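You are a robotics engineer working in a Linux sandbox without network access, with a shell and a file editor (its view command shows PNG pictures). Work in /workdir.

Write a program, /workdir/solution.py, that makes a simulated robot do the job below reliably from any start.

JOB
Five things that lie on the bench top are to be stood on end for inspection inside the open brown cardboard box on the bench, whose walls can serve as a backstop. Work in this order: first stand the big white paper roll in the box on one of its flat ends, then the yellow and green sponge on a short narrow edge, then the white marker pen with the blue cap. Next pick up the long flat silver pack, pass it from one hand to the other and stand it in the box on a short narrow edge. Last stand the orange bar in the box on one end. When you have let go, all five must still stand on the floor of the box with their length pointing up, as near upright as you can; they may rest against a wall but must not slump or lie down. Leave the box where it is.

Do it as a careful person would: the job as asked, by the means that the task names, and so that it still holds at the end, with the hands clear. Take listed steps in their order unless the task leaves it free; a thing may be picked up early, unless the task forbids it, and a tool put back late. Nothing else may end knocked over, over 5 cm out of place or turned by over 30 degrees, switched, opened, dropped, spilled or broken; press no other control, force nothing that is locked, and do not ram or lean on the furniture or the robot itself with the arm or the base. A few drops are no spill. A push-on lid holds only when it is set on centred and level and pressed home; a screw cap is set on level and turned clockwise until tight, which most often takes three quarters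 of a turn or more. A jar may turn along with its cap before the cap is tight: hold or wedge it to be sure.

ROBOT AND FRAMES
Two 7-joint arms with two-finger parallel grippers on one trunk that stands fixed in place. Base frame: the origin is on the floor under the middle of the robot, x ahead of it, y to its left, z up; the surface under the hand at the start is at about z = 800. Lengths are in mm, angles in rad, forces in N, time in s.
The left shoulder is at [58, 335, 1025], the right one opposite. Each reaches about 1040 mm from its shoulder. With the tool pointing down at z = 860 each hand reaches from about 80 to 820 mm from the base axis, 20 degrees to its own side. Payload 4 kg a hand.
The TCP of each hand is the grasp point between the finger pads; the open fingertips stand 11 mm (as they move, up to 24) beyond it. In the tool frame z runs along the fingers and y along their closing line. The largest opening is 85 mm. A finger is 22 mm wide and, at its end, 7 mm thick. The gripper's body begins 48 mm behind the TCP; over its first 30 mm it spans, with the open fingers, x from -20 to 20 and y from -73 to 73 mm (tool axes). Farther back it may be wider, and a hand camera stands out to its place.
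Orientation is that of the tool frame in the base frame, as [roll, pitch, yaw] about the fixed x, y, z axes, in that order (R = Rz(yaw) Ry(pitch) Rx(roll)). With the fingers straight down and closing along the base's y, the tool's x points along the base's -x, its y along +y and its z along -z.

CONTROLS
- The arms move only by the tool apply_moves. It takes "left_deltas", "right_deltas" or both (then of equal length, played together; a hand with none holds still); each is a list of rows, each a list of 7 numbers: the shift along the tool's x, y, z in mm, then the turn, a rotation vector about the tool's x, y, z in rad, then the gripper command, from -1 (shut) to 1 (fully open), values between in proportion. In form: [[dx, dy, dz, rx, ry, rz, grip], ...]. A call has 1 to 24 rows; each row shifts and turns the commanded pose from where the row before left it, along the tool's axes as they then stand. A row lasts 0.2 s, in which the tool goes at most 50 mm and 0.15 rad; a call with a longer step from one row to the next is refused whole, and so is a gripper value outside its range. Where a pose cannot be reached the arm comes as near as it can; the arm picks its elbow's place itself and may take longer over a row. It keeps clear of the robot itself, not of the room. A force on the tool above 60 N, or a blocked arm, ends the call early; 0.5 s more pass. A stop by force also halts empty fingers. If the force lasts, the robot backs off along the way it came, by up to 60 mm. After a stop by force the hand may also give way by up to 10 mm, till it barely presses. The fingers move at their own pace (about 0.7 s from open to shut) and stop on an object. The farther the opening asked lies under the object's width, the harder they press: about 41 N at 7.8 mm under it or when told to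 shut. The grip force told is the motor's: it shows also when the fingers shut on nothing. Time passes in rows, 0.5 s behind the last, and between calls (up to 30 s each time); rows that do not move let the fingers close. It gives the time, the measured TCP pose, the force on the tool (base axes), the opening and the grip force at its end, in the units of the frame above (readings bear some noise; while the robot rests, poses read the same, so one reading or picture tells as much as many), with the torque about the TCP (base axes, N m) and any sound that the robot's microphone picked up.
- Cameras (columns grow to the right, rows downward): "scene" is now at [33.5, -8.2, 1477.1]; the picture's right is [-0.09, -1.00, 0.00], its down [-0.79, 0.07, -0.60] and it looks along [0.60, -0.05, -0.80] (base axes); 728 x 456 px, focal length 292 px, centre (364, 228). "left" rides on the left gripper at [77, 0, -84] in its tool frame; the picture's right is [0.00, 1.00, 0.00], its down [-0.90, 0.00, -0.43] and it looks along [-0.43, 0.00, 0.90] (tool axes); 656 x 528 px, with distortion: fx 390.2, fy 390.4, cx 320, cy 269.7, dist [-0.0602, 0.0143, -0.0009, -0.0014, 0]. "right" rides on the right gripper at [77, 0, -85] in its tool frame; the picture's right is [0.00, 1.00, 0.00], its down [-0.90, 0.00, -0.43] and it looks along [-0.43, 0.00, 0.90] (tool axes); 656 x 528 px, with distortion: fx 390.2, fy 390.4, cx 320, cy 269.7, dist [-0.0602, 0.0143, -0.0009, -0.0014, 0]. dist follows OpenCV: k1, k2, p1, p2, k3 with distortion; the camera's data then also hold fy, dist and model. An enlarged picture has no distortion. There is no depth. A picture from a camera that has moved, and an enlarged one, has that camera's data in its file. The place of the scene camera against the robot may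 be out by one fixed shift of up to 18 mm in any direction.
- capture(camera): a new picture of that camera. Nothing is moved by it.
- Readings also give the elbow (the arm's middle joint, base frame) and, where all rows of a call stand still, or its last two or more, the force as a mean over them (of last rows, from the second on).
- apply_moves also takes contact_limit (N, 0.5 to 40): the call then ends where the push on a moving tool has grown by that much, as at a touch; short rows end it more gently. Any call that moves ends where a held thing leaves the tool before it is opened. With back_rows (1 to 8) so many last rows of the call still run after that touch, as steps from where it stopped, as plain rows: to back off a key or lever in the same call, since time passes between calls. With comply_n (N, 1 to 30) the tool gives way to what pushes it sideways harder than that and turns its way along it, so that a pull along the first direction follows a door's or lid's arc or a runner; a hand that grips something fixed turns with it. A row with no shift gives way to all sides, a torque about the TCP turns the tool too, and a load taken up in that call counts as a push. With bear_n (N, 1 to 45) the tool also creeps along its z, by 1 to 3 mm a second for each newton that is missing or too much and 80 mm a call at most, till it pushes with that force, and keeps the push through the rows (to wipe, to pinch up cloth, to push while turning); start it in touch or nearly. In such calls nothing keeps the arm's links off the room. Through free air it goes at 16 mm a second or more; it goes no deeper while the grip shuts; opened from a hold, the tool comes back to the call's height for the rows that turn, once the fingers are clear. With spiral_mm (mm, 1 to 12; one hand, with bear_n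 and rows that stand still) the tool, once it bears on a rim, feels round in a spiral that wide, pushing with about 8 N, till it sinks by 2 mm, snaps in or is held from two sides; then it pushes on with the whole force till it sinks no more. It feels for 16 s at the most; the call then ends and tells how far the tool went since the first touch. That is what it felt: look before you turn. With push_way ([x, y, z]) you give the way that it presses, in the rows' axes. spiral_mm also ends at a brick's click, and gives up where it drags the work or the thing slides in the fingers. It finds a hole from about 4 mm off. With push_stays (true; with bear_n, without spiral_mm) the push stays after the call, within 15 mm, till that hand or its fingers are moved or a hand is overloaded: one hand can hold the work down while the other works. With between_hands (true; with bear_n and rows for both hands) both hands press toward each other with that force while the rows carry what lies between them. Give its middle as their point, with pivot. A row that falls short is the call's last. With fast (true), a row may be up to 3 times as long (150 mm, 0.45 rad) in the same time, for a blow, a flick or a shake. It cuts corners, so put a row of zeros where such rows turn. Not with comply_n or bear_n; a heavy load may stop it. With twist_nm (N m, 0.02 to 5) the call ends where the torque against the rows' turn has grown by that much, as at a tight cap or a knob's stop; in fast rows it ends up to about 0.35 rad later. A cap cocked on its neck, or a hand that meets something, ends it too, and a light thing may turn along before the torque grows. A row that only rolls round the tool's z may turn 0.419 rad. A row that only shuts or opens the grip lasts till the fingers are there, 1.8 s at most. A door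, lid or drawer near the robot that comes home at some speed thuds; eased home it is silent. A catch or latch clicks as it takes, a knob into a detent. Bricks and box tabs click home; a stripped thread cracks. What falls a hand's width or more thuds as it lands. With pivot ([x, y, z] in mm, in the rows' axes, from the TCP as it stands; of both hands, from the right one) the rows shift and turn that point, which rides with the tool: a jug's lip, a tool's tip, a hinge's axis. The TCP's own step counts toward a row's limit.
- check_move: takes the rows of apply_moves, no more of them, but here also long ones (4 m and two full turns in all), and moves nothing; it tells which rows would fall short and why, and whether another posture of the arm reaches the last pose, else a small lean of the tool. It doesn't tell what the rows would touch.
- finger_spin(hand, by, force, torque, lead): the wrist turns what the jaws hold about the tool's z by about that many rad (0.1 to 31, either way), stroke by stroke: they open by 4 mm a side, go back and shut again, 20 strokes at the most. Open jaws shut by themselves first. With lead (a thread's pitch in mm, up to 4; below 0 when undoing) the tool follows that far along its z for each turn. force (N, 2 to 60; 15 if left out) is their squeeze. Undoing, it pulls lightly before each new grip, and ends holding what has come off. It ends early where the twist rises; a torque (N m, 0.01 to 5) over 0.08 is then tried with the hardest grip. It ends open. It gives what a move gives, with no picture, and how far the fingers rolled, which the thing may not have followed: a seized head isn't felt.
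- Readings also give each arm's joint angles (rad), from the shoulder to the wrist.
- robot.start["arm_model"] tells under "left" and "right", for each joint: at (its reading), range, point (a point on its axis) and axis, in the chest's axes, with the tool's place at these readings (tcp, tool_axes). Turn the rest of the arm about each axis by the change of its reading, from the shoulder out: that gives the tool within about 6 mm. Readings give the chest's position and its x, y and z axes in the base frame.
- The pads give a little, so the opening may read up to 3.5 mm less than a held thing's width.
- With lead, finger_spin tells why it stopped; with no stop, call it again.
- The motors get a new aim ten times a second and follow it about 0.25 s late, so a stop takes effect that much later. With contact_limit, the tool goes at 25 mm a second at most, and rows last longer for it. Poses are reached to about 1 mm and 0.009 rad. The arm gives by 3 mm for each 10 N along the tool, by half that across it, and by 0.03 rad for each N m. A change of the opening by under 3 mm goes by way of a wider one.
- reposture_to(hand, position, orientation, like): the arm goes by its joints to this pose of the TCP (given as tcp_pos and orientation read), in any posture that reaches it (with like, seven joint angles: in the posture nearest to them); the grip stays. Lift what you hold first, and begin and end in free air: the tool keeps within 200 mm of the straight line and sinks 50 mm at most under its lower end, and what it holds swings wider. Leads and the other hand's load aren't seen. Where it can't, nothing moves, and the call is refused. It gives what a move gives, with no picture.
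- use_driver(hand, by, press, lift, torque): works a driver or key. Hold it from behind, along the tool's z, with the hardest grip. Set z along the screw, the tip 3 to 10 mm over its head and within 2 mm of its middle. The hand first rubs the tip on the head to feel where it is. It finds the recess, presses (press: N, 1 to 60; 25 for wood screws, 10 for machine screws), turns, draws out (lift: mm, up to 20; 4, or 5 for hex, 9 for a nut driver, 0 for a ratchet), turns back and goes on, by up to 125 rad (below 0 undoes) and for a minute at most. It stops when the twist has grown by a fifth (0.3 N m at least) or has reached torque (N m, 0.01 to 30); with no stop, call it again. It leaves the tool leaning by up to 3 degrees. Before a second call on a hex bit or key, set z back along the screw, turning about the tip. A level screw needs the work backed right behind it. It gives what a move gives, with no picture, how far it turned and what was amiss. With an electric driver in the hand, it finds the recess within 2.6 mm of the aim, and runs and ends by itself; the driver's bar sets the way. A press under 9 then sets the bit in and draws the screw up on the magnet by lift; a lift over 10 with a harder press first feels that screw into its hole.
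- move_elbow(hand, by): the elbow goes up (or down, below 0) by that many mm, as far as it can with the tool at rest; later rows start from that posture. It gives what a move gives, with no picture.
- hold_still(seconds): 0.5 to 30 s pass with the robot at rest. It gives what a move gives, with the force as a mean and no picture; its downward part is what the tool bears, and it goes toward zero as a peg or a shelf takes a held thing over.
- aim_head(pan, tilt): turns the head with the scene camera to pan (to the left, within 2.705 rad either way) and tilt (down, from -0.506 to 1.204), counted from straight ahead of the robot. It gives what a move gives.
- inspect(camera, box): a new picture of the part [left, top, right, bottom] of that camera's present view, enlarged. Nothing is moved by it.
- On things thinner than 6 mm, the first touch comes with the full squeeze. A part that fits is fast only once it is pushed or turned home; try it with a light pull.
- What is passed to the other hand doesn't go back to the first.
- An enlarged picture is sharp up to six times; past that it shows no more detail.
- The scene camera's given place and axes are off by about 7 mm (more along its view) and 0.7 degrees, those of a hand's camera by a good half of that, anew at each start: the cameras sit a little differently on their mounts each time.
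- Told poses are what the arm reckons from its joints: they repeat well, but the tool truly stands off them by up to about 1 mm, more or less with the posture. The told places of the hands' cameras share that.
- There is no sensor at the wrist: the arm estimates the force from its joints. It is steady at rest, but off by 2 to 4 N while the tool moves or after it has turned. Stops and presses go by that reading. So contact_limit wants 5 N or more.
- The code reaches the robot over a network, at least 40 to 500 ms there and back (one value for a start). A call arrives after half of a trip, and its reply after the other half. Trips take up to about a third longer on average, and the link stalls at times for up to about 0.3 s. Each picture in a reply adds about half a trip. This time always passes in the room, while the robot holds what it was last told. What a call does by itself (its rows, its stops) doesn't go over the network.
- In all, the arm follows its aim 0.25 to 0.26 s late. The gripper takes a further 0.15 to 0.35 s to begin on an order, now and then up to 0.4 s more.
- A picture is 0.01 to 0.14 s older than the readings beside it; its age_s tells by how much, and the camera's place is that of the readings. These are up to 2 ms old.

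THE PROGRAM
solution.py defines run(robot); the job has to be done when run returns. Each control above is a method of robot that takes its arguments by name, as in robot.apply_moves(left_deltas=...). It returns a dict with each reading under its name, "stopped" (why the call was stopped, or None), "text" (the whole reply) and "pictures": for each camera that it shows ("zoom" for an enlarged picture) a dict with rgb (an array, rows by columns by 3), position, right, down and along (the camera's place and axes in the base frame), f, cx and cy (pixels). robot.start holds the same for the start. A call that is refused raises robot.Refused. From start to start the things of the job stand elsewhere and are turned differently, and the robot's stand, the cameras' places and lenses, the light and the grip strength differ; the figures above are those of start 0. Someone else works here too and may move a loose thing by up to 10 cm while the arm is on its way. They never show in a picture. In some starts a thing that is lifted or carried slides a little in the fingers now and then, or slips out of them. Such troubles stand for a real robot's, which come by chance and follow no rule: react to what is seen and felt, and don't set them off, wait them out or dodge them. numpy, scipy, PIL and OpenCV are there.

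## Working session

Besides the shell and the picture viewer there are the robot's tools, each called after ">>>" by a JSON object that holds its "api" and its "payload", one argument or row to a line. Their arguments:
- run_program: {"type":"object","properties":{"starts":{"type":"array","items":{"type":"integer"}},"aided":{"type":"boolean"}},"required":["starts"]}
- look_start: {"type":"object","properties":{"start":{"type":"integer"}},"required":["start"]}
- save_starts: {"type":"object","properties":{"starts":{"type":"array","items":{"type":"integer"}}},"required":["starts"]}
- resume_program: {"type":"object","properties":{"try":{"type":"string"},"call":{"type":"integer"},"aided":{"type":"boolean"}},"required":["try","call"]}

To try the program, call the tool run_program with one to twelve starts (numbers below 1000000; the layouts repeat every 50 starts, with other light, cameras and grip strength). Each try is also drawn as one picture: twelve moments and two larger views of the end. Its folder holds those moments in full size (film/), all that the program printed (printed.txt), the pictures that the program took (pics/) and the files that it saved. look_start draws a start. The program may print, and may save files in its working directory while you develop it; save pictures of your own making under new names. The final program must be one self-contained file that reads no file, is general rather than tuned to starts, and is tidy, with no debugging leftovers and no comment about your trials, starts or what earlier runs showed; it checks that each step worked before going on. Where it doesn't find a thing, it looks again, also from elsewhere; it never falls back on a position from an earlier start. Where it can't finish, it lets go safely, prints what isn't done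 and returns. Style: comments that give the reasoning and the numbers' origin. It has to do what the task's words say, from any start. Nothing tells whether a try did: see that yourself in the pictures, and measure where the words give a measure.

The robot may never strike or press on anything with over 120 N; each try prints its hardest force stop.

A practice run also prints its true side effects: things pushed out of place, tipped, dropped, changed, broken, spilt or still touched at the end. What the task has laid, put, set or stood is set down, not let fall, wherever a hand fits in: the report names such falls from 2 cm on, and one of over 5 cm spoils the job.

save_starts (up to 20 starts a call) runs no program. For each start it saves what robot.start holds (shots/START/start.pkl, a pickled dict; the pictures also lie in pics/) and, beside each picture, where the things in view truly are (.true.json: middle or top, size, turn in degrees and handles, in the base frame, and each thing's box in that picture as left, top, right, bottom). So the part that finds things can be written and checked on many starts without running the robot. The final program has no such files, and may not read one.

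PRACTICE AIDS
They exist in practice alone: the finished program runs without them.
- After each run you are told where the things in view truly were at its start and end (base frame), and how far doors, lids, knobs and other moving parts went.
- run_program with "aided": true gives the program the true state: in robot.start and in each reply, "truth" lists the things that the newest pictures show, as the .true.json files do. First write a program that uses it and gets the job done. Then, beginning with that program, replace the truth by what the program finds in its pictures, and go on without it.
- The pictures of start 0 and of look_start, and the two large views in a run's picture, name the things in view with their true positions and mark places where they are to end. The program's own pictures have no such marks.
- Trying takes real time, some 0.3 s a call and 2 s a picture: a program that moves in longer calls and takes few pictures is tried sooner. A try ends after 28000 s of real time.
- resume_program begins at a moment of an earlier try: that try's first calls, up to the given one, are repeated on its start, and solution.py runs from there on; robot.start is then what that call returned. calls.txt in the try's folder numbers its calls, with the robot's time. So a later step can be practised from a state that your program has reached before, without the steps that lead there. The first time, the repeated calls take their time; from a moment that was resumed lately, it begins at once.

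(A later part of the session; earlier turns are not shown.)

```bash
cd /workdir && cat src/b_arm.py src/c_things.py
```

```text
# ------------------------------------------------------------------------------------------
# The arms: kinematics and outline
# ------------------------------------------------------------------------------------------

FULL_OPENING = 85.0
JOINT_MARGIN = 0.12  # nearer to a joint's end the robot swings its elbow to get away from it
MAX_STRETCH = 729.0  # shoulder to wrist; the straight arm measures 735 and cannot be steered


def fingertip_reach(opening):
    """How far the fingertips stand beyond the TCP.

    The fingers swing on 57 mm links; the other numbers fit the given 11 mm (open) and 24 mm.
    """
    return np.sqrt(57.15 ** 2 - (opening / 2 - 5.8) ** 2) - 32.8


def finger_balls(opening):
    """Points (x, y, z, radius 0) on the edges of both fingers, in the tool frame."""
    points = [(x, side * (opening / 2 + y), fingertip_reach(opening) - back, 0)
              for back, thickness in ((0, 7), (13, 10), (26, 13), (38, 13))
              for x, y, side in itertools.product((-11, 11), (0, thickness), (-1, 1))]
    return np.array(points, float)


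def hand_balls(opening):
    """Balls (x, y, z, radius) that cover the hand behind its fingers, measured from pictures."""
    half, tip = opening / 2, fingertip_reach(opening)
    crank = (55 + opening / 9, -67 - opening * 0.3)
    balls = []
    for side, share in itertools.product((-1, 1), (0, 1 / 3, 2 / 3, 1)):
        y, z = (1 - share) * np.array([half + 22, tip - 48]) + share * np.array(crank)
        balls += [(x, side * y, z, 10) for x in (-5, 5)]  # outer links
        y, z = (1 - share) * np.array([half + 7, tip - 42]) + share * np.array([13, -77])
        balls += [(x, side * y, z, 8) for x in (-13, 13)]  # inner links
    balls += [(0, y, z, 17) for y, z in ((0, -64), (-24, -86), (24, -86))]  # palm
    balls += [(0, 0, z, 40) for z in range(-135, -250, -16)]  # flange and wrist tube
    balls += [(x, y, -112, 10) for x, y in 29 * turn(Z, np.arange(8) * 45 * DEG)[:, :2, 0]]
    balls += [(-45, y, z, 10) for y in (-16, 0, 16) for z in (-91, -102, -113)]  # block below
    balls += [(79, 0, -99, 22), (52, 0, -118, 10)]  # camera and its stalk
    balls += [(x, y, -152, 17) for x in (45, 62) for y in (-34, -11, 11, 34)]  # white housing
    return np.array(balls, float)


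# A rough cover of the open hand, for keeping the arms apart and away from the robot's body.
ROUGH_HAND = np.array([(0, -38, -10, 30), (0, 38, -10, 30), (0, -42, -65, 38), (0, 42, -65, 38),
                       (-10, 0, -115, 52), (75, 0, -102, 28), (40, 0, -152, 58), (0, 0, -205, 45)], float)


class Arm:
    """One arm, built from the model that the robot reports."""

    def __init__(self, start, hand):
        model = start["arm_model"][hand]
        chest = pose(start["chest position"], np.transpose(start["chest axes"]))
        points = carry(chest, np.array(model["point"]))
        axes = unit(np.array(model["axis"]) @ chest[:3, :3].T)
        tool = chest @ pose(model["tcp"], np.transpose(model["tool_axes"]))
        for i, reading in enumerate(model["at"]):  # turn every joint back to zero
            back = turn(axes[i], -reading)
            undo = pose(points[i] - back @ points[i], back)
            points[i + 1:], axes[i + 1:] = carry(undo, points[i + 1:]), axes[i + 1:] @ back.T
            tool = undo @ tool
        self.points, self.axes, self.tool_at_zero = points, axes, tool
        self.low, self.high = np.transpose(model["range"]) + [[JOINT_MARGIN], [-JOINT_MARGIN]]
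        self.signs = np.sign(axes.sum(1))  # at zero each axis is along or against y or z
        self.shoulder = np.array([*points[0, :2], points[1, 2]])
        self.upper, self.fore, self.last = np.diff([*points[[1, 3, 5], 2], tool[2, 3]])

    def chain(self, joints):
        """The tool's pose, and a point on and the direction of each joint's axis."""
        joints = np.asarray(joints, float)
        link = pose(np.zeros(joints.shape[:-1] + (3,)))
        points, axes = [], []
        for i, (point, axis) in enumerate(zip(self.points, self.axes)):
            points.append(link[..., :3, :3] @ point + link[..., :3, 3])
            axes.append(link[..., :3, :3] @ axis)
            swing = turn(axis, joints[..., i])
            link = link @ pose(point - swing @ point, swing)
        return link @ self.tool_at_zero, np.stack(points, -2), np.stack(axes, -2)

    def tool(self, joints):
        return self.chain(joints)[0]

    def outline(self, joints):
        """The tool's pose, and the centres and radii of balls that cover the arm's links."""
        tool, points, _ = self.chain(joints)
        shoulder, elbow, wrist = (points[..., i:i + 1, :] for i in (1, 3, 5))
        upper = shoulder + np.linspace(0, 1, 7)[:, None] * (elbow - shoulder)
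        fore = elbow + np.linspace(0, 1, 7)[1:, None] * (wrist - elbow)
        neck = carry(tool, np.array([[0, 0, -275.0]]))
        radii = np.array([70, 65, 55, 55, 55, 65, 70, 65, 55, 50, 50, 55, 56, 50], float)
        return tool, np.concatenate([upper, fore, neck], -2), radii

    def stretch(self, tool):
        """Distance from the shoulder to the wrist for poses of the tool."""
        return np.linalg.norm(tool[..., :3, 3] - self.last * tool[..., :3, 2] - self.shoulder, axis=-1)

    def postures(self, tools, swivels):
        """Joint angles for poses of the tool, and which of them are within range.

        There are two postures (wrist bent either way) for each swivel of the elbow from its
        highest place.  The closed form leaves out the links' 6 mm offsets; `settle` adds them.
        """
        reach = (tools[:, :3, 3] - self.last * tools[:, :3, 2] - self.shoulder)[:, None]
        stretch = np.linalg.norm(reach, axis=-1, keepdims=True)
        along = reach / stretch
        side = unit(np.cross(Z, along))
        swivels = np.asarray(swivels, float)[:, None]
        outward = np.cos(swivels) * np.cross(along, side) + np.sin(swivels) * side
        rise = np.arccos(np.clip((self.upper ** 2 + stretch ** 2 - self.fore ** 2)
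                                 / (2 * self.upper * stretch), -1, 1))
        bend = np.arccos(np.clip((stretch[..., 0] ** 2 - self.upper ** 2 - self.fore ** 2)
                                 / (2 * self.upper * self.fore), -1, 1))
        upper_z = np.cos(rise) * along + np.sin(rise) * outward
        hinge = np.cross(outward, along)
        upper = np.stack([np.cross(hinge, upper_z), hinge, upper_z], -1)
        wrist = (np.swapaxes(upper @ turn(Y, bend), -1, -2)
                 @ tools[:, None, :3, :3] @ self.tool_at_zero[:3, :3].T)
        first, second = self._ball_joint(upper)
        prefer_first = abs(first[..., ::2]).sum(-1) <= abs(second[..., ::2]).sum(-1)
        shoulder = np.where(prefer_first[..., None], first, second)
        bend = np.broadcast_to(bend[..., None], shoulder.shape[:-1] + (1,))
        joints = self.signs * np.concatenate(
            [np.concatenate([shoulder, bend, angles], -1) for angles in self._ball_joint(wrist)], 1)
        return joints, self.in_range(joints) & (stretch[..., 0] < MAX_STRETCH)

    @staticmethod
    def _ball_joint(rotation):
        """The two sets of z-y-z angles that give a rotation."""
        angles = np.stack([np.arctan2(rotation[..., 1, 2], rotation[..., 0, 2]),
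                           np.arccos(np.clip(rotation[..., 2, 2], -1, 1)),
                           np.arctan2(rotation[..., 2, 1], -rotation[..., 2, 0])], -1)
        return angles, wrapped(angles * [1, -1, 1] + [np.pi, 0, np.pi])

    def in_range(self, joints):
        return ((joints >= self.low) & (joints <= self.high)).all(-1)

    def settle(self, joints, goal, rounds=4):
        """Reach a nearby pose with the least change of the joints, as the robot's rows do."""
        for _ in range(rounds):
            tool, points, axes = self.chain(joints)
            # Turns count as arcs of 300 mm radius, so that both kinds of error weigh alike.
            jacobian = np.concatenate([np.cross(axes, tool[..., None, :3, 3] - points), 300 * axes], -1)
            twist = np.cross(tool[..., :3, :3], goal[..., :3, :3], axis=-2).sum(-1) / 2
            error = np.concatenate([goal[..., :3, 3] - tool[..., :3, 3], 300 * twist], -1)
            weights = np.linalg.solve(np.swapaxes(jacobian, -1, -2) @ jacobian + 25 * np.eye(6),
                                      error[..., None])
            joints = joints + np.clip((jacobian @ weights)[..., 0], -0.3, 0.3)
        return joints

    def follow(self, joints, goals):
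        """The postures along straight moves through the goals, and whether they can be held."""
        path, fine = [joints], self.in_range(joints)
        previous = self.tool(np.reshape(joints, (-1, 7))[0])
        for goal in goals:
            for step in between(previous, goal, 20, 0.1):
                joints = self.settle(joints, step, rounds=2)
                miss = np.linalg.norm(self.tool(joints)[..., :3, 3] - step[:3, 3], axis=-1)
                fine = fine & self.in_range(joints) & (miss < 1.5)
                path.append(joints)
            previous = goal
        return np.stack(path, -2), fine


# ------------------------------------------------------------------------------------------
# The things and the ways to grip them
# ------------------------------------------------------------------------------------------

@dataclass(frozen=True)
class Kind:
    """A thing of the job.  Its own frame has x through its thickness, y across, z lengthwise."""
    name: str
    size: tuple
    ends: tuple  # (1 or -1: which end of z is to be the top, height of the grip over the middle)
    slants: tuple  # of the hand from the vertical as it stands the thing up, in degrees
    is_round: bool = False
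    is_soft: bool = False
    seam: float = 0.0  # length over which a wrapper runs out into its thin crimped end

    @property
    def half(self):
        return np.array(self.size) / 2

    def footprint(self):
        """Centres and the radius of discs that cover it as it stands, seen from above."""
        x, y, _ = self.half
        if self.is_round:
            return np.zeros((1, 3)), y
        return np.outer([-2 / 3, 0, 2 / 3], Y * y), np.hypot(x, y / 3)

    def outline(self):
        """Points on its surface."""
        x, y, z = self.half
        if self.is_round:
            ring = y * turn(Z, np.arange(8) * 45 * DEG)[:, :2, 0]
        else:
            ring = grid([-x, x], [-y, 0, y])
        points = [(*point, height) for height in np.linspace(self.seam - z, z - self.seam, 6) for point in ring]
        return np.array(points + [(0, side, end) for side in (-y, 0, y) for end in (-z, z) if self.seam])


# Gripping high up keeps the hand near the carton's rim.  The pen (cap at -z) stands on either
# end, but is always held by its barrel, because the clip on the cap would cock it.
ROLL = Kind("paper roll", (66, 66, 80), ((1, 20),), (20, 30, 42, 50, 58), is_round=True)
SPONGE = Kind("sponge", (32, 60, 90), ((1, 23),), (20, 30, 42, 50, 58), is_soft=True)
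PEN = Kind("marker pen", (18, 18, 135), ((1, 35), (-1, 4)), (46, 53, 60, 68), is_round=True)
PACK = Kind("silver pack", (20, 49, 166), ((1, 44),), (50, 60, 68, 75), seam=20)
BAR = Kind("orange bar", (28, 30, 125), ((1, 23),), (46, 53, 60, 68), seam=22)
ORDER = (ROLL, SPONGE, PEN, PACK, BAR)

PAD_MIDDLE = 12.0  # the part of the pad that bears lies this far behind the fingertip
TIP_GAP = 3.0  # between the fingertips and the surface that the gripped thing lies against
HALF_TURN = pose(axes=turn(X, np.pi))
LYING = np.c_[Z, -Y, X]  # the axes of a thing that lies flat, with its length along x


def upright(top):
    """The thing's own frame within a frame whose z points to the end that is to be the top."""
    return np.eye(4) if top > 0 else HALF_TURN


def symmetries(kind, where):
    """The poses that stand for the same placement of a thing.

    A round thing is taken with x as far up as can be, or from all sides if it stands.
    """
    if not kind.is_round:
        angles = [0, np.pi]
    elif abs(where[2, 2]) > 0.9:
        angles = np.arange(12) * 30 * DEG
    else:
        angles = [np.arctan2(where[2, 1], where[2, 0])]
    poses = where @ pose(axes=turn(Z, angles))
    return poses if len(kind.ends) == 2 else np.concatenate([poses, poses @ HALF_TURN])


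def side_grip(kind, slant, top, height):
    """A grip, that is the tool's pose in the thing's frame.

    The fingers close across y.  They come from the side of +x, at `slant` degrees from the
    length, with the camera toward the top.  They stop short of the far face, and of a thing
    that is to lean they take only the nearer part, which keeps them off the wall.
    """
    thickness, width, _ = kind.size
    sin, cos = np.sin(slant * DEG), np.cos(slant * DEG)
    depth = min(thickness - TIP_GAP, 19 if kind.seam else np.inf)  # of the fingertips' corner
    middle = max(0, thickness / 2 - depth + PAD_MIDDLE * sin + 11 * abs(cos))
    pad = pose([middle, 0, height], np.c_[[-cos, 0, sin], Y, [-sin, 0, -cos]])
    return upright(top) @ backed(pad, fingertip_reach(width) - PAD_MIDDLE)


def side_grips(kind, slants):
    return [side_grip(kind, slant, *end) for slant in slants for end in kind.ends]


def top_of(grip):
    """The end that a grip makes the top, which is where the camera is."""
    return np.sign(grip[2, 0])


def free_opening(kind):
    """An opening that leaves room for a few mm of error on each side of a thing."""
    return min(FULL_OPENING, kind.size[1] + 26)


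def release_opening(kind):
    return min(FULL_OPENING, kind.size[1] + 14)


# A hand's shape for collision checks: balls in the tool frame, and for each the distance by
# which it may come nearer than the rest to the bench and the carton.
Shape = namedtuple("Shape", "centres radii slack")


def hand_shape(openings, kind=None, grip=None):
    """The hand at the given openings, with the thing that it holds, if any.

    Fingertips are meant to work close to a surface, and a held thing is meant to touch it.
    """
    parts = [(hand_balls(opening), 0) for opening in openings]
    parts += [(finger_balls(opening), 8) for opening in openings]
    if kind:
        points = carry(inverse(grip), kind.outline())
        parts.append((np.c_[points, np.zeros(len(points))], 12))
    balls = np.unique(np.concatenate([np.c_[part, np.full(len(part), slack)] for part, slack in parts]), axis=0)
    return Shape(balls[:, :3], balls[:, 3], balls[:, 4])


def carrying_shape(kind, grip):
    return hand_shape([kind.size[1]], kind, grip)


def placing_shape(kind, grip):
    return hand_shape([kind.size[1], release_opening(kind)], kind, grip)
```

```bash
cd /workdir && cat src/d_room.py src/f_bot.py
```

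```text
# ------------------------------------------------------------------------------------------
# The room: what there is to keep clear of
# ------------------------------------------------------------------------------------------

CLOSE_GAP = 7.0  # least clearance in slow, straight moves
TRAVEL_GAP = 25.0  # least clearance on the way from one place to the next


def block_distance(excess):
    """Signed distance from a block, given by how much each coordinate exceeds its extent."""
    return np.linalg.norm(np.maximum(excess, 0), axis=-1) + np.minimum(excess.max(-1), 0)


def ball_gap(centres, radii, other_centres, other_radii):
    """Least gap between two sets of balls; either set may be a stack of sets."""
    squares = ((centres ** 2).sum(-1)[..., :, None] + (other_centres ** 2).sum(-1)[..., None, :]
               - 2 * centres @ np.swapaxes(other_centres, -1, -2))
    return (np.sqrt(np.maximum(squares, 0)) - radii[:, None] - other_radii).min((-1, -2))


@dataclass
class Room:
    arms: dict
    joints: dict
    corner: np.ndarray = None  # the bench top's front left corner
    box: np.ndarray = None  # the carton's pose; its origin is on the bench, x along its length
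    things: dict = field(default_factory=dict)  # the poses of the things that no hand holds
    least_gap: float = CLOSE_GAP

    def copy(self, without=None):
        things = {kind: where for kind, where in self.things.items() if kind is not without}
        return replace(self, joints=dict(self.joints), things=things)

    def in_box(self, point):
        return (abs(carry(inverse(self.box), point[None])[0, :2]) < BOX_OUTER).all()

    def way_out(self, kind, where):
        """The shift that draws a thing on the bench out from under the carton's flaps."""
        points = carry(inverse(self.box) @ where, kind.outline())
        outside = abs(points[:, :2]) - BOX_OUTER
        nearest = outside.max(1).argmin()
        side = outside[nearest].argmax()
        lacking = FLAP_REACH + CLOSE_GAP - outside[nearest, side]
        if lacking <= 0 or self.in_box(where[:3, 3]):
            return np.zeros(3)
        return lacking * np.sign(points[nearest, side]) * self.box[:3, side] + 3 * Z

    def box_distance(self, points):
        """Distance from the bench top and from the carton's floor, walls and flaps."""
        local = carry(inverse(self.box), points)
        outside = np.maximum(abs(local[..., 0]) - BOX_INNER[0], abs(local[..., 1]) - BOX_INNER[1])
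        above = points[..., 2] - RIM_Z
        flap = BOX_WALL + np.interp(above, [-FLAP_DROP, 0], [FLAP_REACH, 5])
        walls = block_distance(np.stack([np.maximum(-outside, outside - flap), above], -1))
        return np.minimum(walls, points[..., 2] - np.where(outside < 0, FLOOR_Z, BENCH_Z))

    def furniture_distance(self, points):
        """Distance from the fittings around the work area, which are fixed to the bench."""
        x, y = np.moveaxis(points[..., :2] - self.corner, -1, 0)
        z = points[..., 2]
        shelf = block_distance(np.stack([-x, 50 - y], -1))
        scale = block_distance(np.stack([340 - x, y + 925, z - 935], -1))
        display = block_distance(np.stack([640 - x, y + 950, z - 1250], -1))
        snack = block_distance(np.stack([abs(x - 530) - 72, abs(y + 140) - 55, z - 845], -1))
        outside_box = (abs(carry(inverse(self.box), points)[..., :2]) > BOX_OUTER).any(-1)
        low = np.where(outside_box, np.minimum(scale, snack), np.inf)
        return np.minimum.reduce([shelf, display, low, 830 - x])

    def thing_distance(self, points):
        distance = np.full(points.shape[:-1], np.inf)
        for kind, where in self.things.items():
            local = abs(carry(inverse(where), points))
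            if kind.is_round:
                excess = np.stack([np.hypot(local[..., 0], local[..., 1]), local[..., 2]], -1) - kind.half[1:]
            else:
                excess = local - kind.half
            distance = np.minimum(distance, block_distance(excess))
        return distance

    def hand_gap(self, tools, shape):
        """Clearance of a hand from its surroundings, for each pose of the tool."""
        points = carry(tools, shape.centres)
        distance = np.minimum.reduce([self.box_distance(points) + shape.slack,
                                      self.furniture_distance(points), self.thing_distance(points)])
        return (distance - shape.radii).min(-1)

    def arm_balls(self, hand, joints):
        tool, centres, radii = self.arms[hand].outline(joints)
        return np.concatenate([centres, carry(tool, ROUGH_HAND[:, :3])], -2), np.r_[radii, ROUGH_HAND[:, 3]]

    def link_gap(self, hand, joints):
        """Clearance of an arm's links from the room, and of the whole arm from the robot's body."""
        centres, radii = self.arm_balls(hand, joints)
        count = len(radii) - len(ROUGH_HAND)
        links = centres[..., :count, :]
        room = np.minimum(self.box_distance(links), self.furniture_distance(links)) - radii[:count]
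        head = block_distance(np.stack([np.hypot(centres[..., 0] + 20, centres[..., 1]) - 100,
                                        centres[..., 2] - 1560], -1)) - radii
        base = self.arms[hand].shoulder - np.outer([0, 90, 180, 270], Z)
        return np.minimum.reduce([
            room.min(-1), head.min(-1),
            ball_gap(centres[..., count - 2:, :], radii[count - 2:], links[..., :4, :], radii[:4]),
            ball_gap(centres[..., count - 2:, :], radii[count - 2:], base, np.full(4, 60.0))])

    def gap(self, hand, joints, shape, beside=None):
        """Clearance of an arm in each posture from everything, the other arm included.

        `beside` is the other hand's shape, for the finer check that hands close together need.
        """
        tools = self.arms[hand].tool(joints)
        other = OTHER[hand]
        mine, theirs = self.arm_balls(hand, joints), self.arm_balls(other, self.joints[other])
        if beside is None:
            apart = np.minimum(ball_gap(*mine, *theirs) - 15,
                               ball_gap(carry(tools, shape.centres[::3]), shape.radii[::3], *theirs))
        else:
            links = -len(ROUGH_HAND)
            their_hand = carry(self.arms[other].tool(self.joints[other]), beside.centres)
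            apart = np.minimum.reduce([
                ball_gap(mine[0][..., :links, :], mine[1][:links], *theirs),
                ball_gap(*mine, theirs[0][:links], theirs[1][:links]),
                ball_gap(carry(tools, shape.centres), shape.radii, their_hand, beside.radii)])
        return np.minimum.reduce([self.hand_gap(tools, shape), self.link_gap(hand, joints), apart])


# ------------------------------------------------------------------------------------------
# Planning moves
# ------------------------------------------------------------------------------------------

SWIVELS = np.linspace(-1.2, 1.2, 13)
PARK = np.array([-0.4, -0.48, 0, 2.15, 0, 1.47, 0])  # the hand hangs beside the trunk, short of the bench


def posture_for(room, hand, tools, shape, beside=None):
    """The best posture at the first pose from which straight moves pass through the others.

    Returns (cost, joints at the first pose, joints at the last), or None if there is none.
    """
    arm = room.arms[hand]
    joints, fine = arm.postures(np.array(tools), SWIVELS)
    joints = joints[0][fine[0]]
    if not fine.any(1).all():
        return None
    joints = joints[room.link_gap(hand, joints) > room.least_gap]
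    if not len(joints):
        return None
    paths, fine = arm.follow(arm.settle(joints, tools[0]), tools[1:])
    paths = paths[fine]
    if not len(paths):
        return None
    # Best is a short way there, with the elbow up, the wrist bent and all joints well in range.
    room_left = np.minimum(paths - arm.low, arm.high - paths).min((1, 2))
    link_gap = room.link_gap(hand, paths).min(1)
    costs = (0.5 * abs(paths[:, 0] - room.joints[hand]).max(1) + 0.4 * abs(paths[:, 0, 2])
             + 4 * np.maximum(0, 0.25 - abs(paths[:, :, 5]).min(1))
             + 4 * np.maximum(0, 0.2 - room_left) + np.maximum(0, 45 - link_gap) / 15)
    for best in np.argsort(costs)[:5]:
        gap = room.gap(hand, paths[best], shape, beside).min()
        if gap >= room.least_gap:
            return costs[best] + max(0, 16 - gap) / 8, paths[best, 0], paths[best, -1]
    return None


def route(room, hand, goal, shape, beside=None):
    """Postures that lead to the goal on straight lines in joint space, or None.

    Where the direct line is not free, two trees of postures are grown toward each other.
    """
    arm, start = room.arms[hand], room.joints[hand]
    end_gaps = room.gap(hand, np.array([start, goal]), shape, beside)
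    end_places = arm.tool(np.array([start, goal]))[:, :3, 3]
    # A carried thing stays over the bench, where it can be found again should it fall.
    is_carrying = shape.slack.max() > 10
    limits = (min(room.corner[0] + 40, end_places[:, 0].min() - 5),
              max(room.corner[1] - 40, end_places[:, 1].max() + 5))

    def is_free(first, second):
        count = int(abs(second - first).sum() / 0.06) + 2
        postures = np.linspace(first, second, count)
        for part in (postures[2::5], postures):
            places = arm.tool(part)[:, :3, 3]
            if is_carrying and ((places[:, 0] < limits[0]) | (places[:, 1] > limits[1])).any():
                return False
            away = abs(part[:, None] - [start, goal]).max(-1)  # the ends may be tighter than the way
            needed = np.minimum(TRAVEL_GAP, (end_gaps - 2 + 40 * away).min(-1))
            if (room.gap(hand, part, shape, beside) < needed).any():
                return False
        return True

    if is_free(start, goal):
        return [goal]
    random = np.random.default_rng(0)
    trees = [[[start]], [[goal]]]  # each branch is the list of postures from the tree's root
    for attempt in range(500):
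        spread = 0.25 + attempt / 250
        aim = np.clip(start + random.random() * (goal - start) + random.normal(0, spread, 7), arm.low, arm.high)
        if abs(aim[5]) < 0.3 or room.gap(hand, aim, shape, beside) < TRAVEL_GAP:
            continue
        grown = []
        for tree in trees:
            branch = min(tree, key=lambda branch: abs(branch[-1] - aim).max() + 0.2 * len(branch))
            if is_free(branch[-1], aim):
                tree.append(branch + [aim])
                grown.append(tree[-1])
        if len(grown) == 2:
            path = grown[0] + grown[1][-2::-1]
            break
    else:
        return None
    for _ in range(3):  # pull the corners in as far as the room allows
        for i in range(len(path) - 2, 0, -1):
            if is_free(path[i - 1], path[i + 1]):
                del path[i]
                continue
            for joint in range(7):
                trial = path[i].copy()
                trial[joint] += 0.5 * ((path[i - 1][joint] + path[i + 1][joint]) / 2 - trial[joint])
                if is_free(path[i - 1], trial) and is_free(trial, path[i + 1]):
                    path[i] = trial
    return path[1:]


# ------------------------------------------------------------------------------------------
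# Driving the robot
# ------------------------------------------------------------------------------------------

class Bot:
    """The robot's controls in terms of poses and openings.  A stopped move raises a Setback."""

    def __init__(self, robot):
        self.robot = robot
        self.room = Room({hand: Arm(robot.start, hand) for hand in HANDS}, {})
        self.note(robot.start)
        self.openings = {hand: self.width(hand) for hand in HANDS}  # as ordered

    def note(self, reply):
        self.reading = reply
        self.room.joints.update({hand: np.array(reply[f"{hand}_joint angles"]) for hand in HANDS})
        return reply["stopped"]

    def tool(self, hand):
        axes = Rotation.from_euler("xyz", self.reading[f"{hand}_orientation"]).as_matrix()
        return pose(self.reading[f"{hand}_tcp_pos"], axes)

    def width(self, hand):
        return self.reading[f"{hand}_width"]

    def rows(self, hand, poses):
        steps = inverse(np.array([self.tool(hand), *poses[:-1]])) @ poses
        grip = np.clip(2 * self.openings[hand] / FULL_OPENING - 1, -1, 1)
        return np.c_[steps[:, :3, 3], Rotation.from_matrix(steps[:, :3, :3]).as_rotvec(), np.full(len(steps), grip)]

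    def play(self, paths, **options):
        """Run the hands through equally many poses each.  Returns why they stopped, if they did."""
        rows = {f"{hand}_deltas": self.rows(hand, poses) for hand, poses in paths.items()}
        for first in range(0, max(map(len, rows.values())), 24):
            part = {name: deltas[first:first + 24].tolist() for name, deltas in rows.items()}
            if self.note(self.robot.apply_moves(**part, **options)):
                return self.reading["stopped"]
        return None

    def glide(self, hand, *goals, step=30, **options):
        """Move on straight lines, `step` mm to a row."""
        poses = [self.tool(hand)]
        for goal in goals:
            poses.extend(between(poses[-1], goal, step, 0.1))
        if self.play({hand: np.array(poses[1:])}, **options):
            raise Setback(f"the {hand} hand was stopped: {self.reading['stopped']}")

    def set_opening(self, hand, opening):
        if opening != self.openings[hand]:
            self.openings[hand] = opening
            self.play({hand: self.tool(hand)[None]})

    def travel(self, hand, goal, shape, beside=None):
        """Go to a posture on a way that is clear of everything."""
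        path = route(self.room, hand, goal, shape, beside)
        if path is None:
            raise Setback(f"the {hand} arm finds no free way")
        for corner in path:
            if not any(self.advance(hand, corner) for _ in range(20)):
                raise Setback(f"the {hand} arm does not get there")

    def advance(self, hand, goal):
        """Make one leg toward a posture.  Returns whether it was the last.

        Short legs keep the robot on the planned line.  It often refuses those that begin or end
        with a straight wrist; then a shorter one is tried, and last of all plain rows.
        """
        arm, start = self.room.arms[hand], self.room.joints[hand]
        way = max(abs(goal - start).max(), 0.01)
        for share in 1 / np.ceil(way / np.array([0.9, 0.6, 0.3])):
            joints = start + share * (goal - start)
            if share < 1 and abs(joints[5]) < 0.15:
                continue
            tool = arm.tool(joints)
            angles = Rotation.from_matrix(tool[:3, :3]).as_euler("xyz")
            try:
                stopped = self.note(self.robot.reposture_to(hand=hand, position=tool[:3, 3].tolist(),
                                                            orientation=angles.tolist(), like=joints.tolist()))
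                break
            except self.robot.Refused:
                continue
        else:
            stopped = self.glide(hand, *arm.tool(np.linspace(start, joints, 5)[1:]))
        if stopped:
            raise Setback(f"the {hand} arm was stopped: {stopped}")
        return share == 1

    def park(self, hand):
        """Take an empty hand out of the other's way and out of the scene camera's view."""
        goal = np.r_[PARK[:6], np.clip(self.room.joints[hand][6], -2.6, 2.6)]
        if abs(goal - self.room.joints[hand]).max() > 0.3:
            self.travel(hand, goal, hand_shape([self.openings[hand]]))

    def touch_down(self, hand, goal):
        """Lower a held thing until it bears, which is expected to be at the goal.

        The force reading wanders, so a touch that comes early counts only if it repeats.
        """
        last = np.inf
        for _ in range(4):
            path = between(self.tool(hand), shifted(goal, -10 * Z), 2, 0.1)
            if not self.play({hand: path}, contact_limit=5):
                raise Setback("it met nothing to stand on")
            height = self.tool(hand)[2, 3] - goal[2, 3]
            if height < 2.5 or height > last - 1:
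                break
            last = height
        return height
```

```bash
cd /workdir && cat src/e_plan.py
```

```text
# ------------------------------------------------------------------------------------------
# Planning grips and places
# ------------------------------------------------------------------------------------------

HOVER = 130.0  # how far from a thing the hand waits and looks before it goes in
LEAN = 3.0 * DEG  # pack and bar are let go at this lean, a little short of the wall
LEAN_GAP = 3.0
REGRIP_COST = 3.0
PLAN_GAP = CLOSE_GAP + 2  # leaves some play for the grip as it turns out

# A way for a hand to get to a thing at `where`, or to bring it there.  `hover` is the offset
# from the gripping pose to the waiting pose; `joints` and `end_joints` are the postures in them.
Reach = namedtuple("Reach", "cost hand where grip opening hover joints end_joints")

# A place in the carton.  `stand` is the upright thing's pose in the carton's frame.  The way in
# starts `setback` nearer to the robot than straight above.
Spot = namedtuple("Spot", "hand grip stand setback")


def cheapest(reaches):
    return min(filter(None, reaches), key=lambda reach: reach.cost, default=None)


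def plan_reach(room, hand, kind, where, grip, beside=None):
    """How the hand gets to this grip on a thing and away with it, or None."""
    room, tool = room.copy(without=kind), where @ grip
    if tool[2, 2] > -0.2 or room.arms[hand].stretch(tool) > MAX_STRETCH:
        return None
    for penalty, opening in enumerate((free_opening(kind), release_opening(kind))):
        shape = hand_shape([opening, kind.size[1]])
        if room.hand_gap(tool, shape) >= room.least_gap:
            break
    else:
        return None
    drawn = shifted(tool, room.way_out(kind, where))
    for steepness in (0.25, 1.5):  # in along the fingers shows the thing best; steeper needs less room
        hover = HOVER * unit(steepness * Z - tool[:3, 2])
        if room.in_box(where[:3, 3]):
            hover *= (RIM_Z + TRAVEL_GAP - FLOOR_Z) / hover[2]
        lift = between(drawn, shifted(drawn, hover), 25, 1)
        if room.hand_gap(lift, carrying_shape(kind, grip)).min() < room.least_gap:
            continue
        found = posture_for(room, hand, [shifted(tool, hover), tool], shape, beside)
        if found:
            return Reach(found[0] + steepness / 3 + penalty, hand, where, grip, opening, hover, *found[1:])
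    return None


def plan_pick(room, hand, kind, where, grips, beside=None):
    """The best of the grips that the hand can take on a thing, or None."""
    return cheapest(plan_reach(room, hand, kind, variant, grip, beside)
                    for variant in symmetries(kind, where) for grip in grips)


def plan_any_pick(room, hands, kind, where):
    """A grip that only serves to move the thing.  Slanting ones are best, for they can stand it up."""
    for least_gap, slants in itertools.product((CLOSE_GAP, 2), ((60, 72), (84,), (48, 96, 110, 125))):
        reach = cheapest(plan_pick(replace(room, least_gap=least_gap), hand, kind, where, side_grips(kind, slants))
                         for hand in hands)
        if reach:
            return reach
    return None


def plan_transfer(room, kind, hand, grip, places, spot, in_air):
    """Bring a held thing to one of the places, at which the hand of the spot can get its grip.

    Returns the reaches of both, or None.  Unless the thing stays in the air, the first hand is
    gone by the time the second comes.
    """
    places = places[room.hand_gap(places @ grip, carrying_shape(kind, grip)) > CLOSE_GAP]
    places = places[room.thing_distance(carry(places, kind.outline())).min(1) > 45]
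    found = []
    for where in np.random.default_rng(0).permutation(places)[:300]:
        bring = plan_reach(room, hand, kind, where, grip)
        if not bring:
            continue
        later = room.copy()
        later.joints[hand] = bring.end_joints if in_air or hand == spot.hand else PARK
        beside = hand_shape([free_opening(kind), kind.size[1]]) if in_air else None
        fetch = plan_pick(later, spot.hand, kind, where, [spot.grip], beside)
        if fetch:
            found.append((bring, fetch))
        if len(found) == 12:
            break
    return min(found, key=lambda pair: pair[0].cost + pair[1].cost, default=None)


def bench_places(room, kind, grip, standing):
    """Poses on the free front part of the bench, well away from its edges."""
    x, y, yaw = grid(room.corner[0] + np.arange(100, 300, 45), np.arange(-300, 301, 50), np.arange(24) * 15 * DEG).T
    if standing:
        places = pose(np.c_[x, y, np.full_like(x, BENCH_Z + kind.half[2])], turn(Z, yaw)) @ upright(top_of(grip))
    else:
        places = pose(np.c_[x, y, np.full_like(x, BENCH_Z + kind.half[0])], turn(Z, yaw) @ LYING)
    return places[abs(carry(inverse(room.box), places[:, :3, 3])[:, :2] / (BOX_OUTER + 110)).max(1) > 1]


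def air_places(room, giver):
    """Level poses a little over the bench, with the giver's end toward the giver's side."""
    side = np.sign(room.arms[giver].shoulder[1])
    x, y, yaw = grid(room.corner[0] + np.arange(100, 250, 45), np.arange(-150, 151, 50), np.arange(45, 136, 15) * DEG).T
    return pose(np.c_[x, y, np.full_like(x, BENCH_Z + 75)], turn(Z, side * yaw) @ LYING)


def way_in(tools, setback):
    """For poses at which a thing is let go: the pose over the rim and the one halfway in.

    Moving along the fingers keeps the hand's distance from the near wall's rim.
    """
    halfway = backed(tools, 60)
    rise = RIM_Z + TRAVEL_GAP - FLOOR_Z - (halfway - tools)[..., 2:3, 3]
    return shifted(halfway, rise * Z - setback * unit(tools[..., :3, 2] * [1, 1, 0])), halfway


def way_samples(tools, setback):
    entry, halfway = way_in(tools, setback)
    return np.stack([tools, (tools + halfway) / 2, halfway]
                    + [halfway + share * (entry - halfway) for share in (0.15, 0.3, 0.5, 0.75, 1)], -3)


def free_stands(kind, box, shoulder):
    """Upright poses all over the carton, in its frame, and their costs; x faces the hand."""
    span = BOX_INNER - kind.half[0] - 12
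    x, y, swing = grid(np.linspace(-span[0], span[0], 21), np.linspace(-span[1], span[1], 17),
                       np.arange(-45, 46, 15) * DEG).T
    shoulder = carry(inverse(box), shoulder[None])[0]
    return pose(np.c_[x, y, np.full_like(x, BOX_WALL + kind.half[2])],
                turn(Z, np.arctan2(shoulder[1] - y, shoulder[0] - x) + swing)), np.zeros(len(x))


def leaning_stands(kind, grip):
    """Poses along the walls from which the thing tips the last bit onto the wall, with costs.

    Flat on the wall is best.  Set askew, it rests on its seam and one edge, which holds as well.
    """
    poses, costs = [], []
    for skew in np.arange(-45, 46, 15) * DEG:
        leaning = pose(axes=turn(Z, skew) @ turn(Y, -LEAN)) @ pose(Z * kind.half[2])  # wall toward -x
        body = -carry(leaning, kind.outline())[:, 0].min()
        fingers = -carry(leaning @ grip, finger_balls(release_opening(kind))[:, :3])[:, 0].min()
        foot = max(body, fingers) + LEAN_GAP
        tipping = (foot - body) / np.cos(skew) / (kind.size[2] - kind.seam)
        for quarter in range(4):
            depth, span = BOX_INNER[quarter % 2], BOX_INNER[1 - quarter % 2] - kind.half[1] - 15
            feet = grid([foot - depth], np.arange(-span, span, 10), [BOX_WALL])
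            poses.append(pose(axes=turn(Z, quarter * np.pi / 2)) @ pose(feet) @ leaning)
            costs.append(np.full(len(feet), tipping / (2 * DEG) + (skew / (35 * DEG)) ** 2))
    return np.concatenate(poses), np.concatenate(costs)


def reachable_spots(room, kind, hand, grip):
    """The places where a hand with this grip can stand the thing, and their costs."""
    arm, shape = room.arms[hand], placing_shape(kind, grip)
    poses, pose_costs = leaning_stands(kind, grip) if kind.seam else free_stands(kind, room.box, arm.shoulder)
    poses = poses @ upright(top_of(grip))
    tools = room.box @ poses @ grip
    left = np.flatnonzero(arm.stretch(tools) < MAX_STRETCH - 3)
    left = np.random.default_rng(0).permutation(left)
    for thinning, most in ((9, 250), (1, 120)):  # a quick look at a few of the balls spares most of the work
        left = left[room.hand_gap(tools[left], Shape(*(part[::thinning] for part in shape))) > PLAN_GAP][:most]
    spots, costs = [], []
    for setback in (0, 60):
        if not len(left):
            break
        way = way_samples(tools[left], setback)
        gaps = room.hand_gap(way[:, 2::2], shape).min(1)
        link_gaps = np.inf
        for end in (way[:, 0], way[:, -1]):
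            joints, fine = arm.postures(end, SWIVELS[2::4])
            link_gaps = np.minimum(link_gaps, np.where(fine, room.link_gap(hand, joints), -1))
        gaps = np.minimum(gaps, link_gaps.max(1))
        stretch = arm.stretch(way).max(1)
        good = (gaps > PLAN_GAP) & (stretch < MAX_STRETCH - 3)
        gaps = np.minimum(gaps, room.hand_gap(tools[left], Shape(*(part[shape.slack == 0] for part in shape))))
        spots += [Spot(hand, grip, stand, setback) for stand in poses[left[good]]]
        costs += list((pose_costs[left] + np.maximum(0, 22 - gaps) ** 2 / 50
                       + np.maximum(0, stretch - 700) / 15)[good])
        left = left[~good]
    return spots, costs


def spot_options(room, kind, hands):
    """The places for a thing with any of its grips.  A grip that needs a regrip costs more."""
    options = [], []
    for hand, grip in itertools.product(hands, side_grips(kind, kind.slants)):
        spots, costs = reachable_spots(room, kind, hand, grip)
        if spots:
            is_direct = kind is PACK or kind not in room.things or plan_pick(room, hand, kind, room.things[kind], [grip])
            options[0].extend(spots)
            options[1].extend(cost + (0 if is_direct else REGRIP_COST) for cost in costs)
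    return options


def plan_layout(options):
    """One place for each thing such that no hand comes near a thing that stands already.

    `options` maps the things, in their order, to (spots, costs).  The last thing has the least
    choice, so the search runs backward, keeping the best partial layouts.
    """
    beam = [(0.0, {})]
    for kind in reversed(options):
        spots, costs = options[kind]
        if not spots:
            return None
        kept = np.argsort(costs)[:500]
        spots, costs = [spots[i] for i in kept], np.array(costs)[kept]
        centres, radius = kind.footprint()
        discs = carry(np.array([spot.stand for spot in spots]), centres)[..., :2]
        cells = np.unique(np.round(discs.mean(1) / 30), axis=0, return_inverse=True)[1].ravel()
        known_gaps, extended = {}, []
        for cost, chosen in beam:
            gaps = np.full(len(spots), np.inf)
            for later, spot in chosen.items():
                if id(spot) not in known_gaps:
                    known_gaps[id(spot)] = standing_gaps(discs, radius, kind.size[2], sweep(later, spot))
                gaps = np.minimum(gaps, known_gaps[id(spot)])
            # The pen falls at the lightest touch, so it gets the most room.
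            crowding = np.maximum(0, (40 if kind is PEN else 28) - gaps) ** 2 / 120
            totals = cost + costs + np.where(gaps > PLAN_GAP, crowding, np.inf)
            ranked = np.argsort(totals)
            best_in_cell = ranked[np.sort(np.unique(cells[ranked], return_index=True)[1])]
            extended += [(totals[i], {kind: spots[i], **chosen})
                         for i in best_in_cell[:12 if chosen else 40] if np.isfinite(totals[i])]
        beam = sorted(extended, key=lambda entry: entry[0])[:400]
    return (beam[0][1], beam[0][0]) if beam else None


def sweep(kind, spot):
    """Balls (in the carton's frame) that hand and thing pass through."""
    shape = placing_shape(kind, spot.grip)
    centres = carry(way_samples(spot.stand @ spot.grip, spot.setback), shape.centres)
    return np.c_[centres.reshape(-1, 3), np.tile(shape.radii, len(centres))]


def standing_gaps(discs, radius, height, balls):
    """Clearance from the balls of a thing that stands on each group of discs."""
    above = np.maximum(balls[:, 2] - BOX_WALL - height, 0)
    balls, above = balls[above - balls[:, 3] < 40], above[above - balls[:, 3] < 40]
    beside = np.maximum(cdist(discs.reshape(-1, 2), balls[:, :2]) - radius, 0)
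    gaps = (np.sqrt(beside ** 2 + above ** 2) - balls[:, 3]).min(1, initial=np.inf)
    return gaps.reshape(len(discs), -1).min(1)
```

```bash
cd /workdir && cat src/m_job.py aided.py
```

```text
# ------------------------------------------------------------------------------------------
# The job
# ------------------------------------------------------------------------------------------

Hold = namedtuple("Hold", "kind hand grip")


class Job:
    def __init__(self, robot):
        self.bot = Bot(robot)
        self.room = self.bot.room
        self.eyes = Eyes(self.bot)
        self.layout = {}
        self.hold = None
        self.pack_hand = None  # the hand that the pack has been passed to
        self.standing = []

    def run(self):
        self.eyes.survey()
        for kind in ORDER:
            for _ in range(14):
                try:
                    self.advance(kind)
                except Setback as setback:
                    print(f"{kind.name}: {setback}")
                    if self.hold and not self.still_holds():
                        self.hold = None
                if kind in self.standing:
                    break
        for hand in HANDS:
            self.bot.park(hand)

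    def hands_for(self, kind):
        return [self.pack_hand] if kind is PACK and self.pack_hand else HANDS

    def spot_for(self, kind):
        if kind not in self.layout:
            to_do = [later for later in ORDER if later not in self.standing]
            options = {later: spot_options(self.room.copy(without=None), later, self.hands_for(later)) for later in to_do}
            found = plan_layout(options)
            if not found:
                raise Setback("no layout")
            self.layout = found[0]
        return self.layout[kind]

    def advance(self, kind):
        """Take the next step with a thing."""
        if not self.hold:
            self.fetch(kind)
        elif kind is PACK and not self.pack_hand:
            self.pass_over()
        else:
            spot = self.spot_for(kind)
            distance, angle = difference(spot.grip, self.hold.grip)
            if spot.hand == self.hold.hand and distance < 15 and angle < 8 * DEG:
                self.put_in_box(spot)
            else:
                self.put_on_bench(spot)

    def fetch(self, kind):
        """Pick a thing up: with the grip that stands it in the carton if possible, else any."""
        for hand in HANDS:
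            self.bot.park(hand)
        self.eyes.look_round(kind)
        where, spot = self.room.things[kind], self.spot_for(kind)
        if kind is PACK and not self.pack_hand:
            reach = plan_any_pick(self.room, [OTHER[spot.hand]], kind, where)
        else:
            reach = (plan_pick(self.room, spot.hand, kind, where, [spot.grip])
                     or plan_any_pick(self.room, self.hands_for(kind), kind, where))
        if not reach:
            raise Setback("no hand can grip it where it is")
        self.take(kind, reach)
        tool = self.bot.tool(reach.hand)
        drawn = shifted(tool, self.room.way_out(kind, tool @ inverse(reach.grip)))
        self.bot.glide(reach.hand, drawn, shifted(drawn, reach.hover), step=20)
        self.check_hold()

    def take(self, kind, reach, beside=None):
        """Go to a thing, looking at it on the way, and grip it."""
        bot, hand, where = self.bot, reach.hand, reach.where
        bot.set_opening(hand, reach.opening)
        bot.travel(hand, reach.joints, hand_shape([reach.opening]), beside)
        waiting = bot.tool(hand)
        try:
            where = self.eyes.follow(kind, hand, where)
            bot.glide(hand, shifted(where @ reach.grip, reach.hover * 45 / np.linalg.norm(reach.hover)))
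            where = self.eyes.follow(kind, hand, where)
            bot.glide(hand, where @ reach.grip, step=5, contact_limit=15)
            bot.set_opening(hand, kind.size[1] - 15 if kind.is_soft else 0)
            if not kind.is_soft and abs(bot.width(hand) - kind.size[1]) > 4:
                raise Setback(f"the fingers closed to {bot.width(hand):.0f} mm")
        except Setback:
            bot.set_opening(hand, reach.opening)
            bot.glide(hand, waiting)
            raise
        self.hold = Hold(kind, hand, reach.grip)
        del self.room.things[kind]

    def still_holds(self):
        kind, hand, _ = self.hold
        return self.bot.width(hand) > kind.size[1] - 8 or kind.is_soft

    def check_hold(self):
        if not self.still_holds():
            raise Setback("it slipped out of the fingers")
        self.hold = self.hold._replace(grip=self.eyes.in_hand(*self.hold))

    def let_go(self, opening):
        kind, hand, grip = self.hold
        self.room.things[kind] = self.bot.tool(hand) @ inverse(grip)
        self.bot.set_opening(hand, opening)
        self.hold = None

    def pass_over(self):
        kind, giver, grip = self.hold
        spot = self.spot_for(kind)
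        found = plan_transfer(self.room, kind, giver, grip, air_places(self.room, giver), spot, in_air=True)
        if not found:
            raise Setback("the hands find no place to meet")
        bring, fetch = found
        self.bot.travel(giver, bring.joints, carrying_shape(kind, grip))
        self.bot.glide(giver, bring.where @ grip)
        self.check_hold()
        self.room.things[kind] = bring.where
        given = self.hold
        self.take(kind, fetch, beside=hand_shape([kind.size[1]]))
        self.pack_hand = spot.hand
        self.bot.set_opening(giver, free_opening(kind))
        self.bot.glide(giver, shifted(self.bot.tool(giver), bring.hover))
        self.bot.travel(giver, np.r_[PARK[:6], self.room.joints[giver][6]], hand_shape([free_opening(kind)]), carrying_shape(kind, spot.grip))
        self.bot.glide(spot.hand, shifted(self.bot.tool(spot.hand), 60 * Z))
        self.check_hold()

    def put_on_bench(self, spot):
        """Set the held thing down where it can be gripped as its place in the carton needs."""
        kind, hand, grip = self.hold
        for standing in (False, True):
            found = plan_transfer(self.room, kind, hand, grip, bench_places(self.room, kind, grip, standing), spot, in_air=False)
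            if found:
                break
        else:
            raise Setback("there is no place to set it down")
        bring = found[0]
        self.bot.travel(hand, bring.joints, carrying_shape(kind, grip))
        self.check_hold()
        goal = bring.where @ self.hold.grip
        self.bot.glide(hand, shifted(goal, 12 * Z))
        self.bot.touch_down(hand, goal)
        self.let_go(bring.opening)
        self.bot.glide(hand, shifted(self.bot.tool(hand), bring.hover))

    def put_in_box(self, spot):
        bot = self.bot
        kind, hand, grip = self.hold
        goal = self.room.box @ spot.stand @ grip
        found = posture_for(self.room, hand, [*way_in(goal, spot.setback), goal], placing_shape(kind, grip))
        if not found:
            self.layout = {}
            raise Setback("its place in the carton is out of reach")
        bot.travel(hand, found[1], carrying_shape(kind, grip))
        self.check_hold()
        self.eyes.check_box(hand)
        goal = self.room.box @ spot.stand @ self.hold.grip
        entry, halfway = way_in(goal, spot.setback)
        try:
            bot.glide(hand, entry, halfway, step=20)
            self.check_hold()
            bot.glide(hand, shifted(goal, 10 * Z), step=8)
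            bot.touch_down(hand, goal)
            self.let_go(release_opening(kind))
        finally:
            bot.glide(hand, halfway, step=12)
            bot.glide(hand, entry)
        if self.eyes.stands(kind, hand):
            self.standing.append(kind)


def run(robot):
    Job(robot).run()
# ---- development only: truth in place of vision, and a log of pictures ----
import pickle as _pk, time as _time
_NAMES={ROLL:'till roll',SPONGE:'sponge',PEN:'marker pen',PACK:'dried fish pack',BAR:'crisp bar'}
np.set_printoptions(precision=1,suppress=True,linewidth=200)
def _truth_pose(k,t):
    c=np.array(t['centre'],float)
    if k is SPONGE:
        cs=np.array(t['corners']); e=max([cs[1]-cs[0],cs[2]-cs[1]],key=lambda v:np.hypot(*v[:2])); y=np.arctan2(e[1],e[0])
    else: y=(t['yaw']+(90 if k.seam else 180))*DEG
    w=pose(c,turn(Z,y)@LYING)
    if k in (ROLL,PEN) and t.get('tilt',0)>80: w=pose(c)
    if k is SPONGE and c[2]>838: w=pose(c,turn(Z,y+np.pi/2))
    if k is BAR: w=shifted(w,-15*w[:3,2])
    return w
class Eyes:
    def __init__(s,bot): s.bot=bot; s.room=bot.room; s.n=0; s.dump(bot.robot.start,'start')
    def dump(s,r,tag,**k):
        s.n+=1
        P={c:{kk:(cv2.imencode('.png',v)[1] if kk=='rgb' else v) for kk,v in p.items()} for c,p in r['pictures'].items()}
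        _pk.dump(dict(tag=tag,pictures=P,truth=r['truth'],tools={h:s.bot.tool(h) for h in HANDS},joints=dict(s.room.joints),widths={h:s.bot.width(h) for h in HANDS},box=s.room.box,things={kk.name:v for kk,v in s.room.things.items()},**k),open(f'd{s.n:03d}_{tag}.pkl','wb'))
        return {t['name']:t for t in r['truth']}
    def cap(s,cam,tag,**k): return s.dump(s.bot.robot.capture(camera=cam),tag,**k)
    def zoom(s,box,tag,**k): return s.dump(s.bot.robot.inspect(camera='scene',box=box),tag,**k)
    def setbox(s,T):
        out=[]
        for k,t in T.items():
            if 'flap' in k:
                a=unit(np.array(t['axis'][:2])); p=np.array(t['pivot'][:2]); n=np.array([-a[1],a[0]])
                if n@(np.array(t['centre'][:2])-p)<0: n=-n
                h=180 if k[:4] in('left','righ') else 135
                out.append((np.arctan2(n[1],n[0])+(0 if h==180 else np.pi/2)+np.pi/2)%np.pi-np.pi/2)
        t=T.get('stock carton')
        if t and out:
            c=t.get('centre',t.get('top')); b=pose([*c[:2],800],turn(Z,out[0]))
            if s.room.box is not None and difference(b,s.room.box)[0]>1.5: print('BOX MOVED',b[:2,3],s.room.box[:2,3])
            if difference(b,s.room.box)[0]>1.5: s.room.box=b
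    def survey(s):
        import sys,os; sys.path.insert(0,'/workdir'); import truth as _tr
        b=_tr.boxpose(_tr.load(int(os.getcwd().split('start')[-1].split('_')[0])%50)); s.room.box=pose([*b[0],800],turn(Z,b[1]*DEG))
        bot=s.bot; bot.note(bot.robot.aim_head(pan=0,tilt=0.83))
        q0=dict(s.room.joints)
        for roll in (1.6,3.2):
            bot.play({h:s.room.arms[h].tool(np.linspace(s.room.joints[h],q0[h]-np.eye(7)[6]*roll*np.sign(q0[h][6]),13)[1:]) for h in HANDS})
            for h in HANDS: s.cap(h,'calib')
        ends={h:s.room.arms[h].tool(PARK+np.eye(7)[6]*-2.0) for h in HANDS}
        bot.play({h:between(bot.tool(h),ends[h],1e9,difference(bot.tool(h),ends[h])[1]/19.5) for h in HANDS})
        for h in HANDS: s.cap(h,'calib')
        T=s.cap('scene','survey'); s.setbox(T)
        s.room.corner=np.array(T['dried fish pack']['centre'][:2])-[470,-150]+[320,490]
        for b in ([60,170,380,370],[330,170,650,370],[205,40,525,240]): s.zoom(b,'tile')
    def look_round(s,kind):
        T=s.cap('scene','round',kind=kind.name); s.setbox(T)
        for k,n in _NAMES.items():
            if n in T and not s.room.in_box(np.array(T[n]['centre'],float)): s.room.things[k]=_truth_pose(k,T[n])
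        if kind not in s.room.things: raise Setback('not seen')
    def follow(s,kind,hand,where):
        t=s.cap(hand,'follow',kind=kind.name,hand=hand,guess=where).get(_NAMES[kind])
        if where[2,3]>860: print('  air',t,where[:3,3]); return where
        if not t: raise Setback('not seen at hover')
        w=min(symmetries(kind,_truth_pose(kind,t)),key=lambda v:difference(v,where)[1])
        d,a=difference(w,where)
        if d>2: print('  moved',d,a/DEG,'tcp dist',np.linalg.norm(s.bot.tool(hand)[:3,3]-w[:3,3]))
        if d>20 or a>16*DEG: raise Setback('moved')
        return w
    def in_hand(s,kind,hand,grip):
        t=s.cap(hand,'held',kind=kind.name,hand=hand,grip=grip).get(_NAMES[kind])
        w=s.bot.tool(hand)@inverse(grip)
        if t: print('  held',kind.name,f"t={s.bot.reading['time_s']:.0f}",'off',carry(inverse(w),np.array([t['centre']],float))[0],'tilt',t.get('tilt'),'exp',round(np.arcsin(w[2,2])/DEG),'w',s.bot.width(hand),s.bot.reading[hand+'_grasp_force'])
        return grip
    def check_box(s,hand): s.setbox(s.cap(hand,'box',hand=hand))
    def stands(s,kind,hand):
        t=s.cap(hand,'stands',kind=kind.name,hand=hand).get(_NAMES[kind]); print('  stands',t,'exp',s.room.things[kind][:3,3]); return True
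_td=Bot.touch_down
def _td2(s,hand,goal):
    h=_td(s,hand,goal); print('  touch',round(h,1),s.reading[hand+'_force']); return h
Bot.touch_down=_td2
_pl=plan_layout
def plan_layout(o):
    r=_pl(o)
    print('layout',r and round(r[1],1),r and ' '.join(f"{sp.hand[0]}{np.arccos(abs(sp.grip[2,2]))/DEG:.0f}t{top_of(sp.grip):.0f}({sp.stand[0,3]:.0f},{sp.stand[1,3]:.0f}"+(f" s{(np.degrees(np.arctan2(sp.stand[1,1],sp.stand[0,1]))+45.5)%90-45.5:.0f})" if k.seam else ")") for k,sp in r[0].items()))
    return r

_adv=Job.advance; _fails=[0]
def _adv2(s,k):
    try: _adv(s,k)
    except Setback:
        _fails[0]+=1
        if _fails[0]>5: raise RuntimeError('too many setbacks')
        raise
Job.advance=_adv2
```

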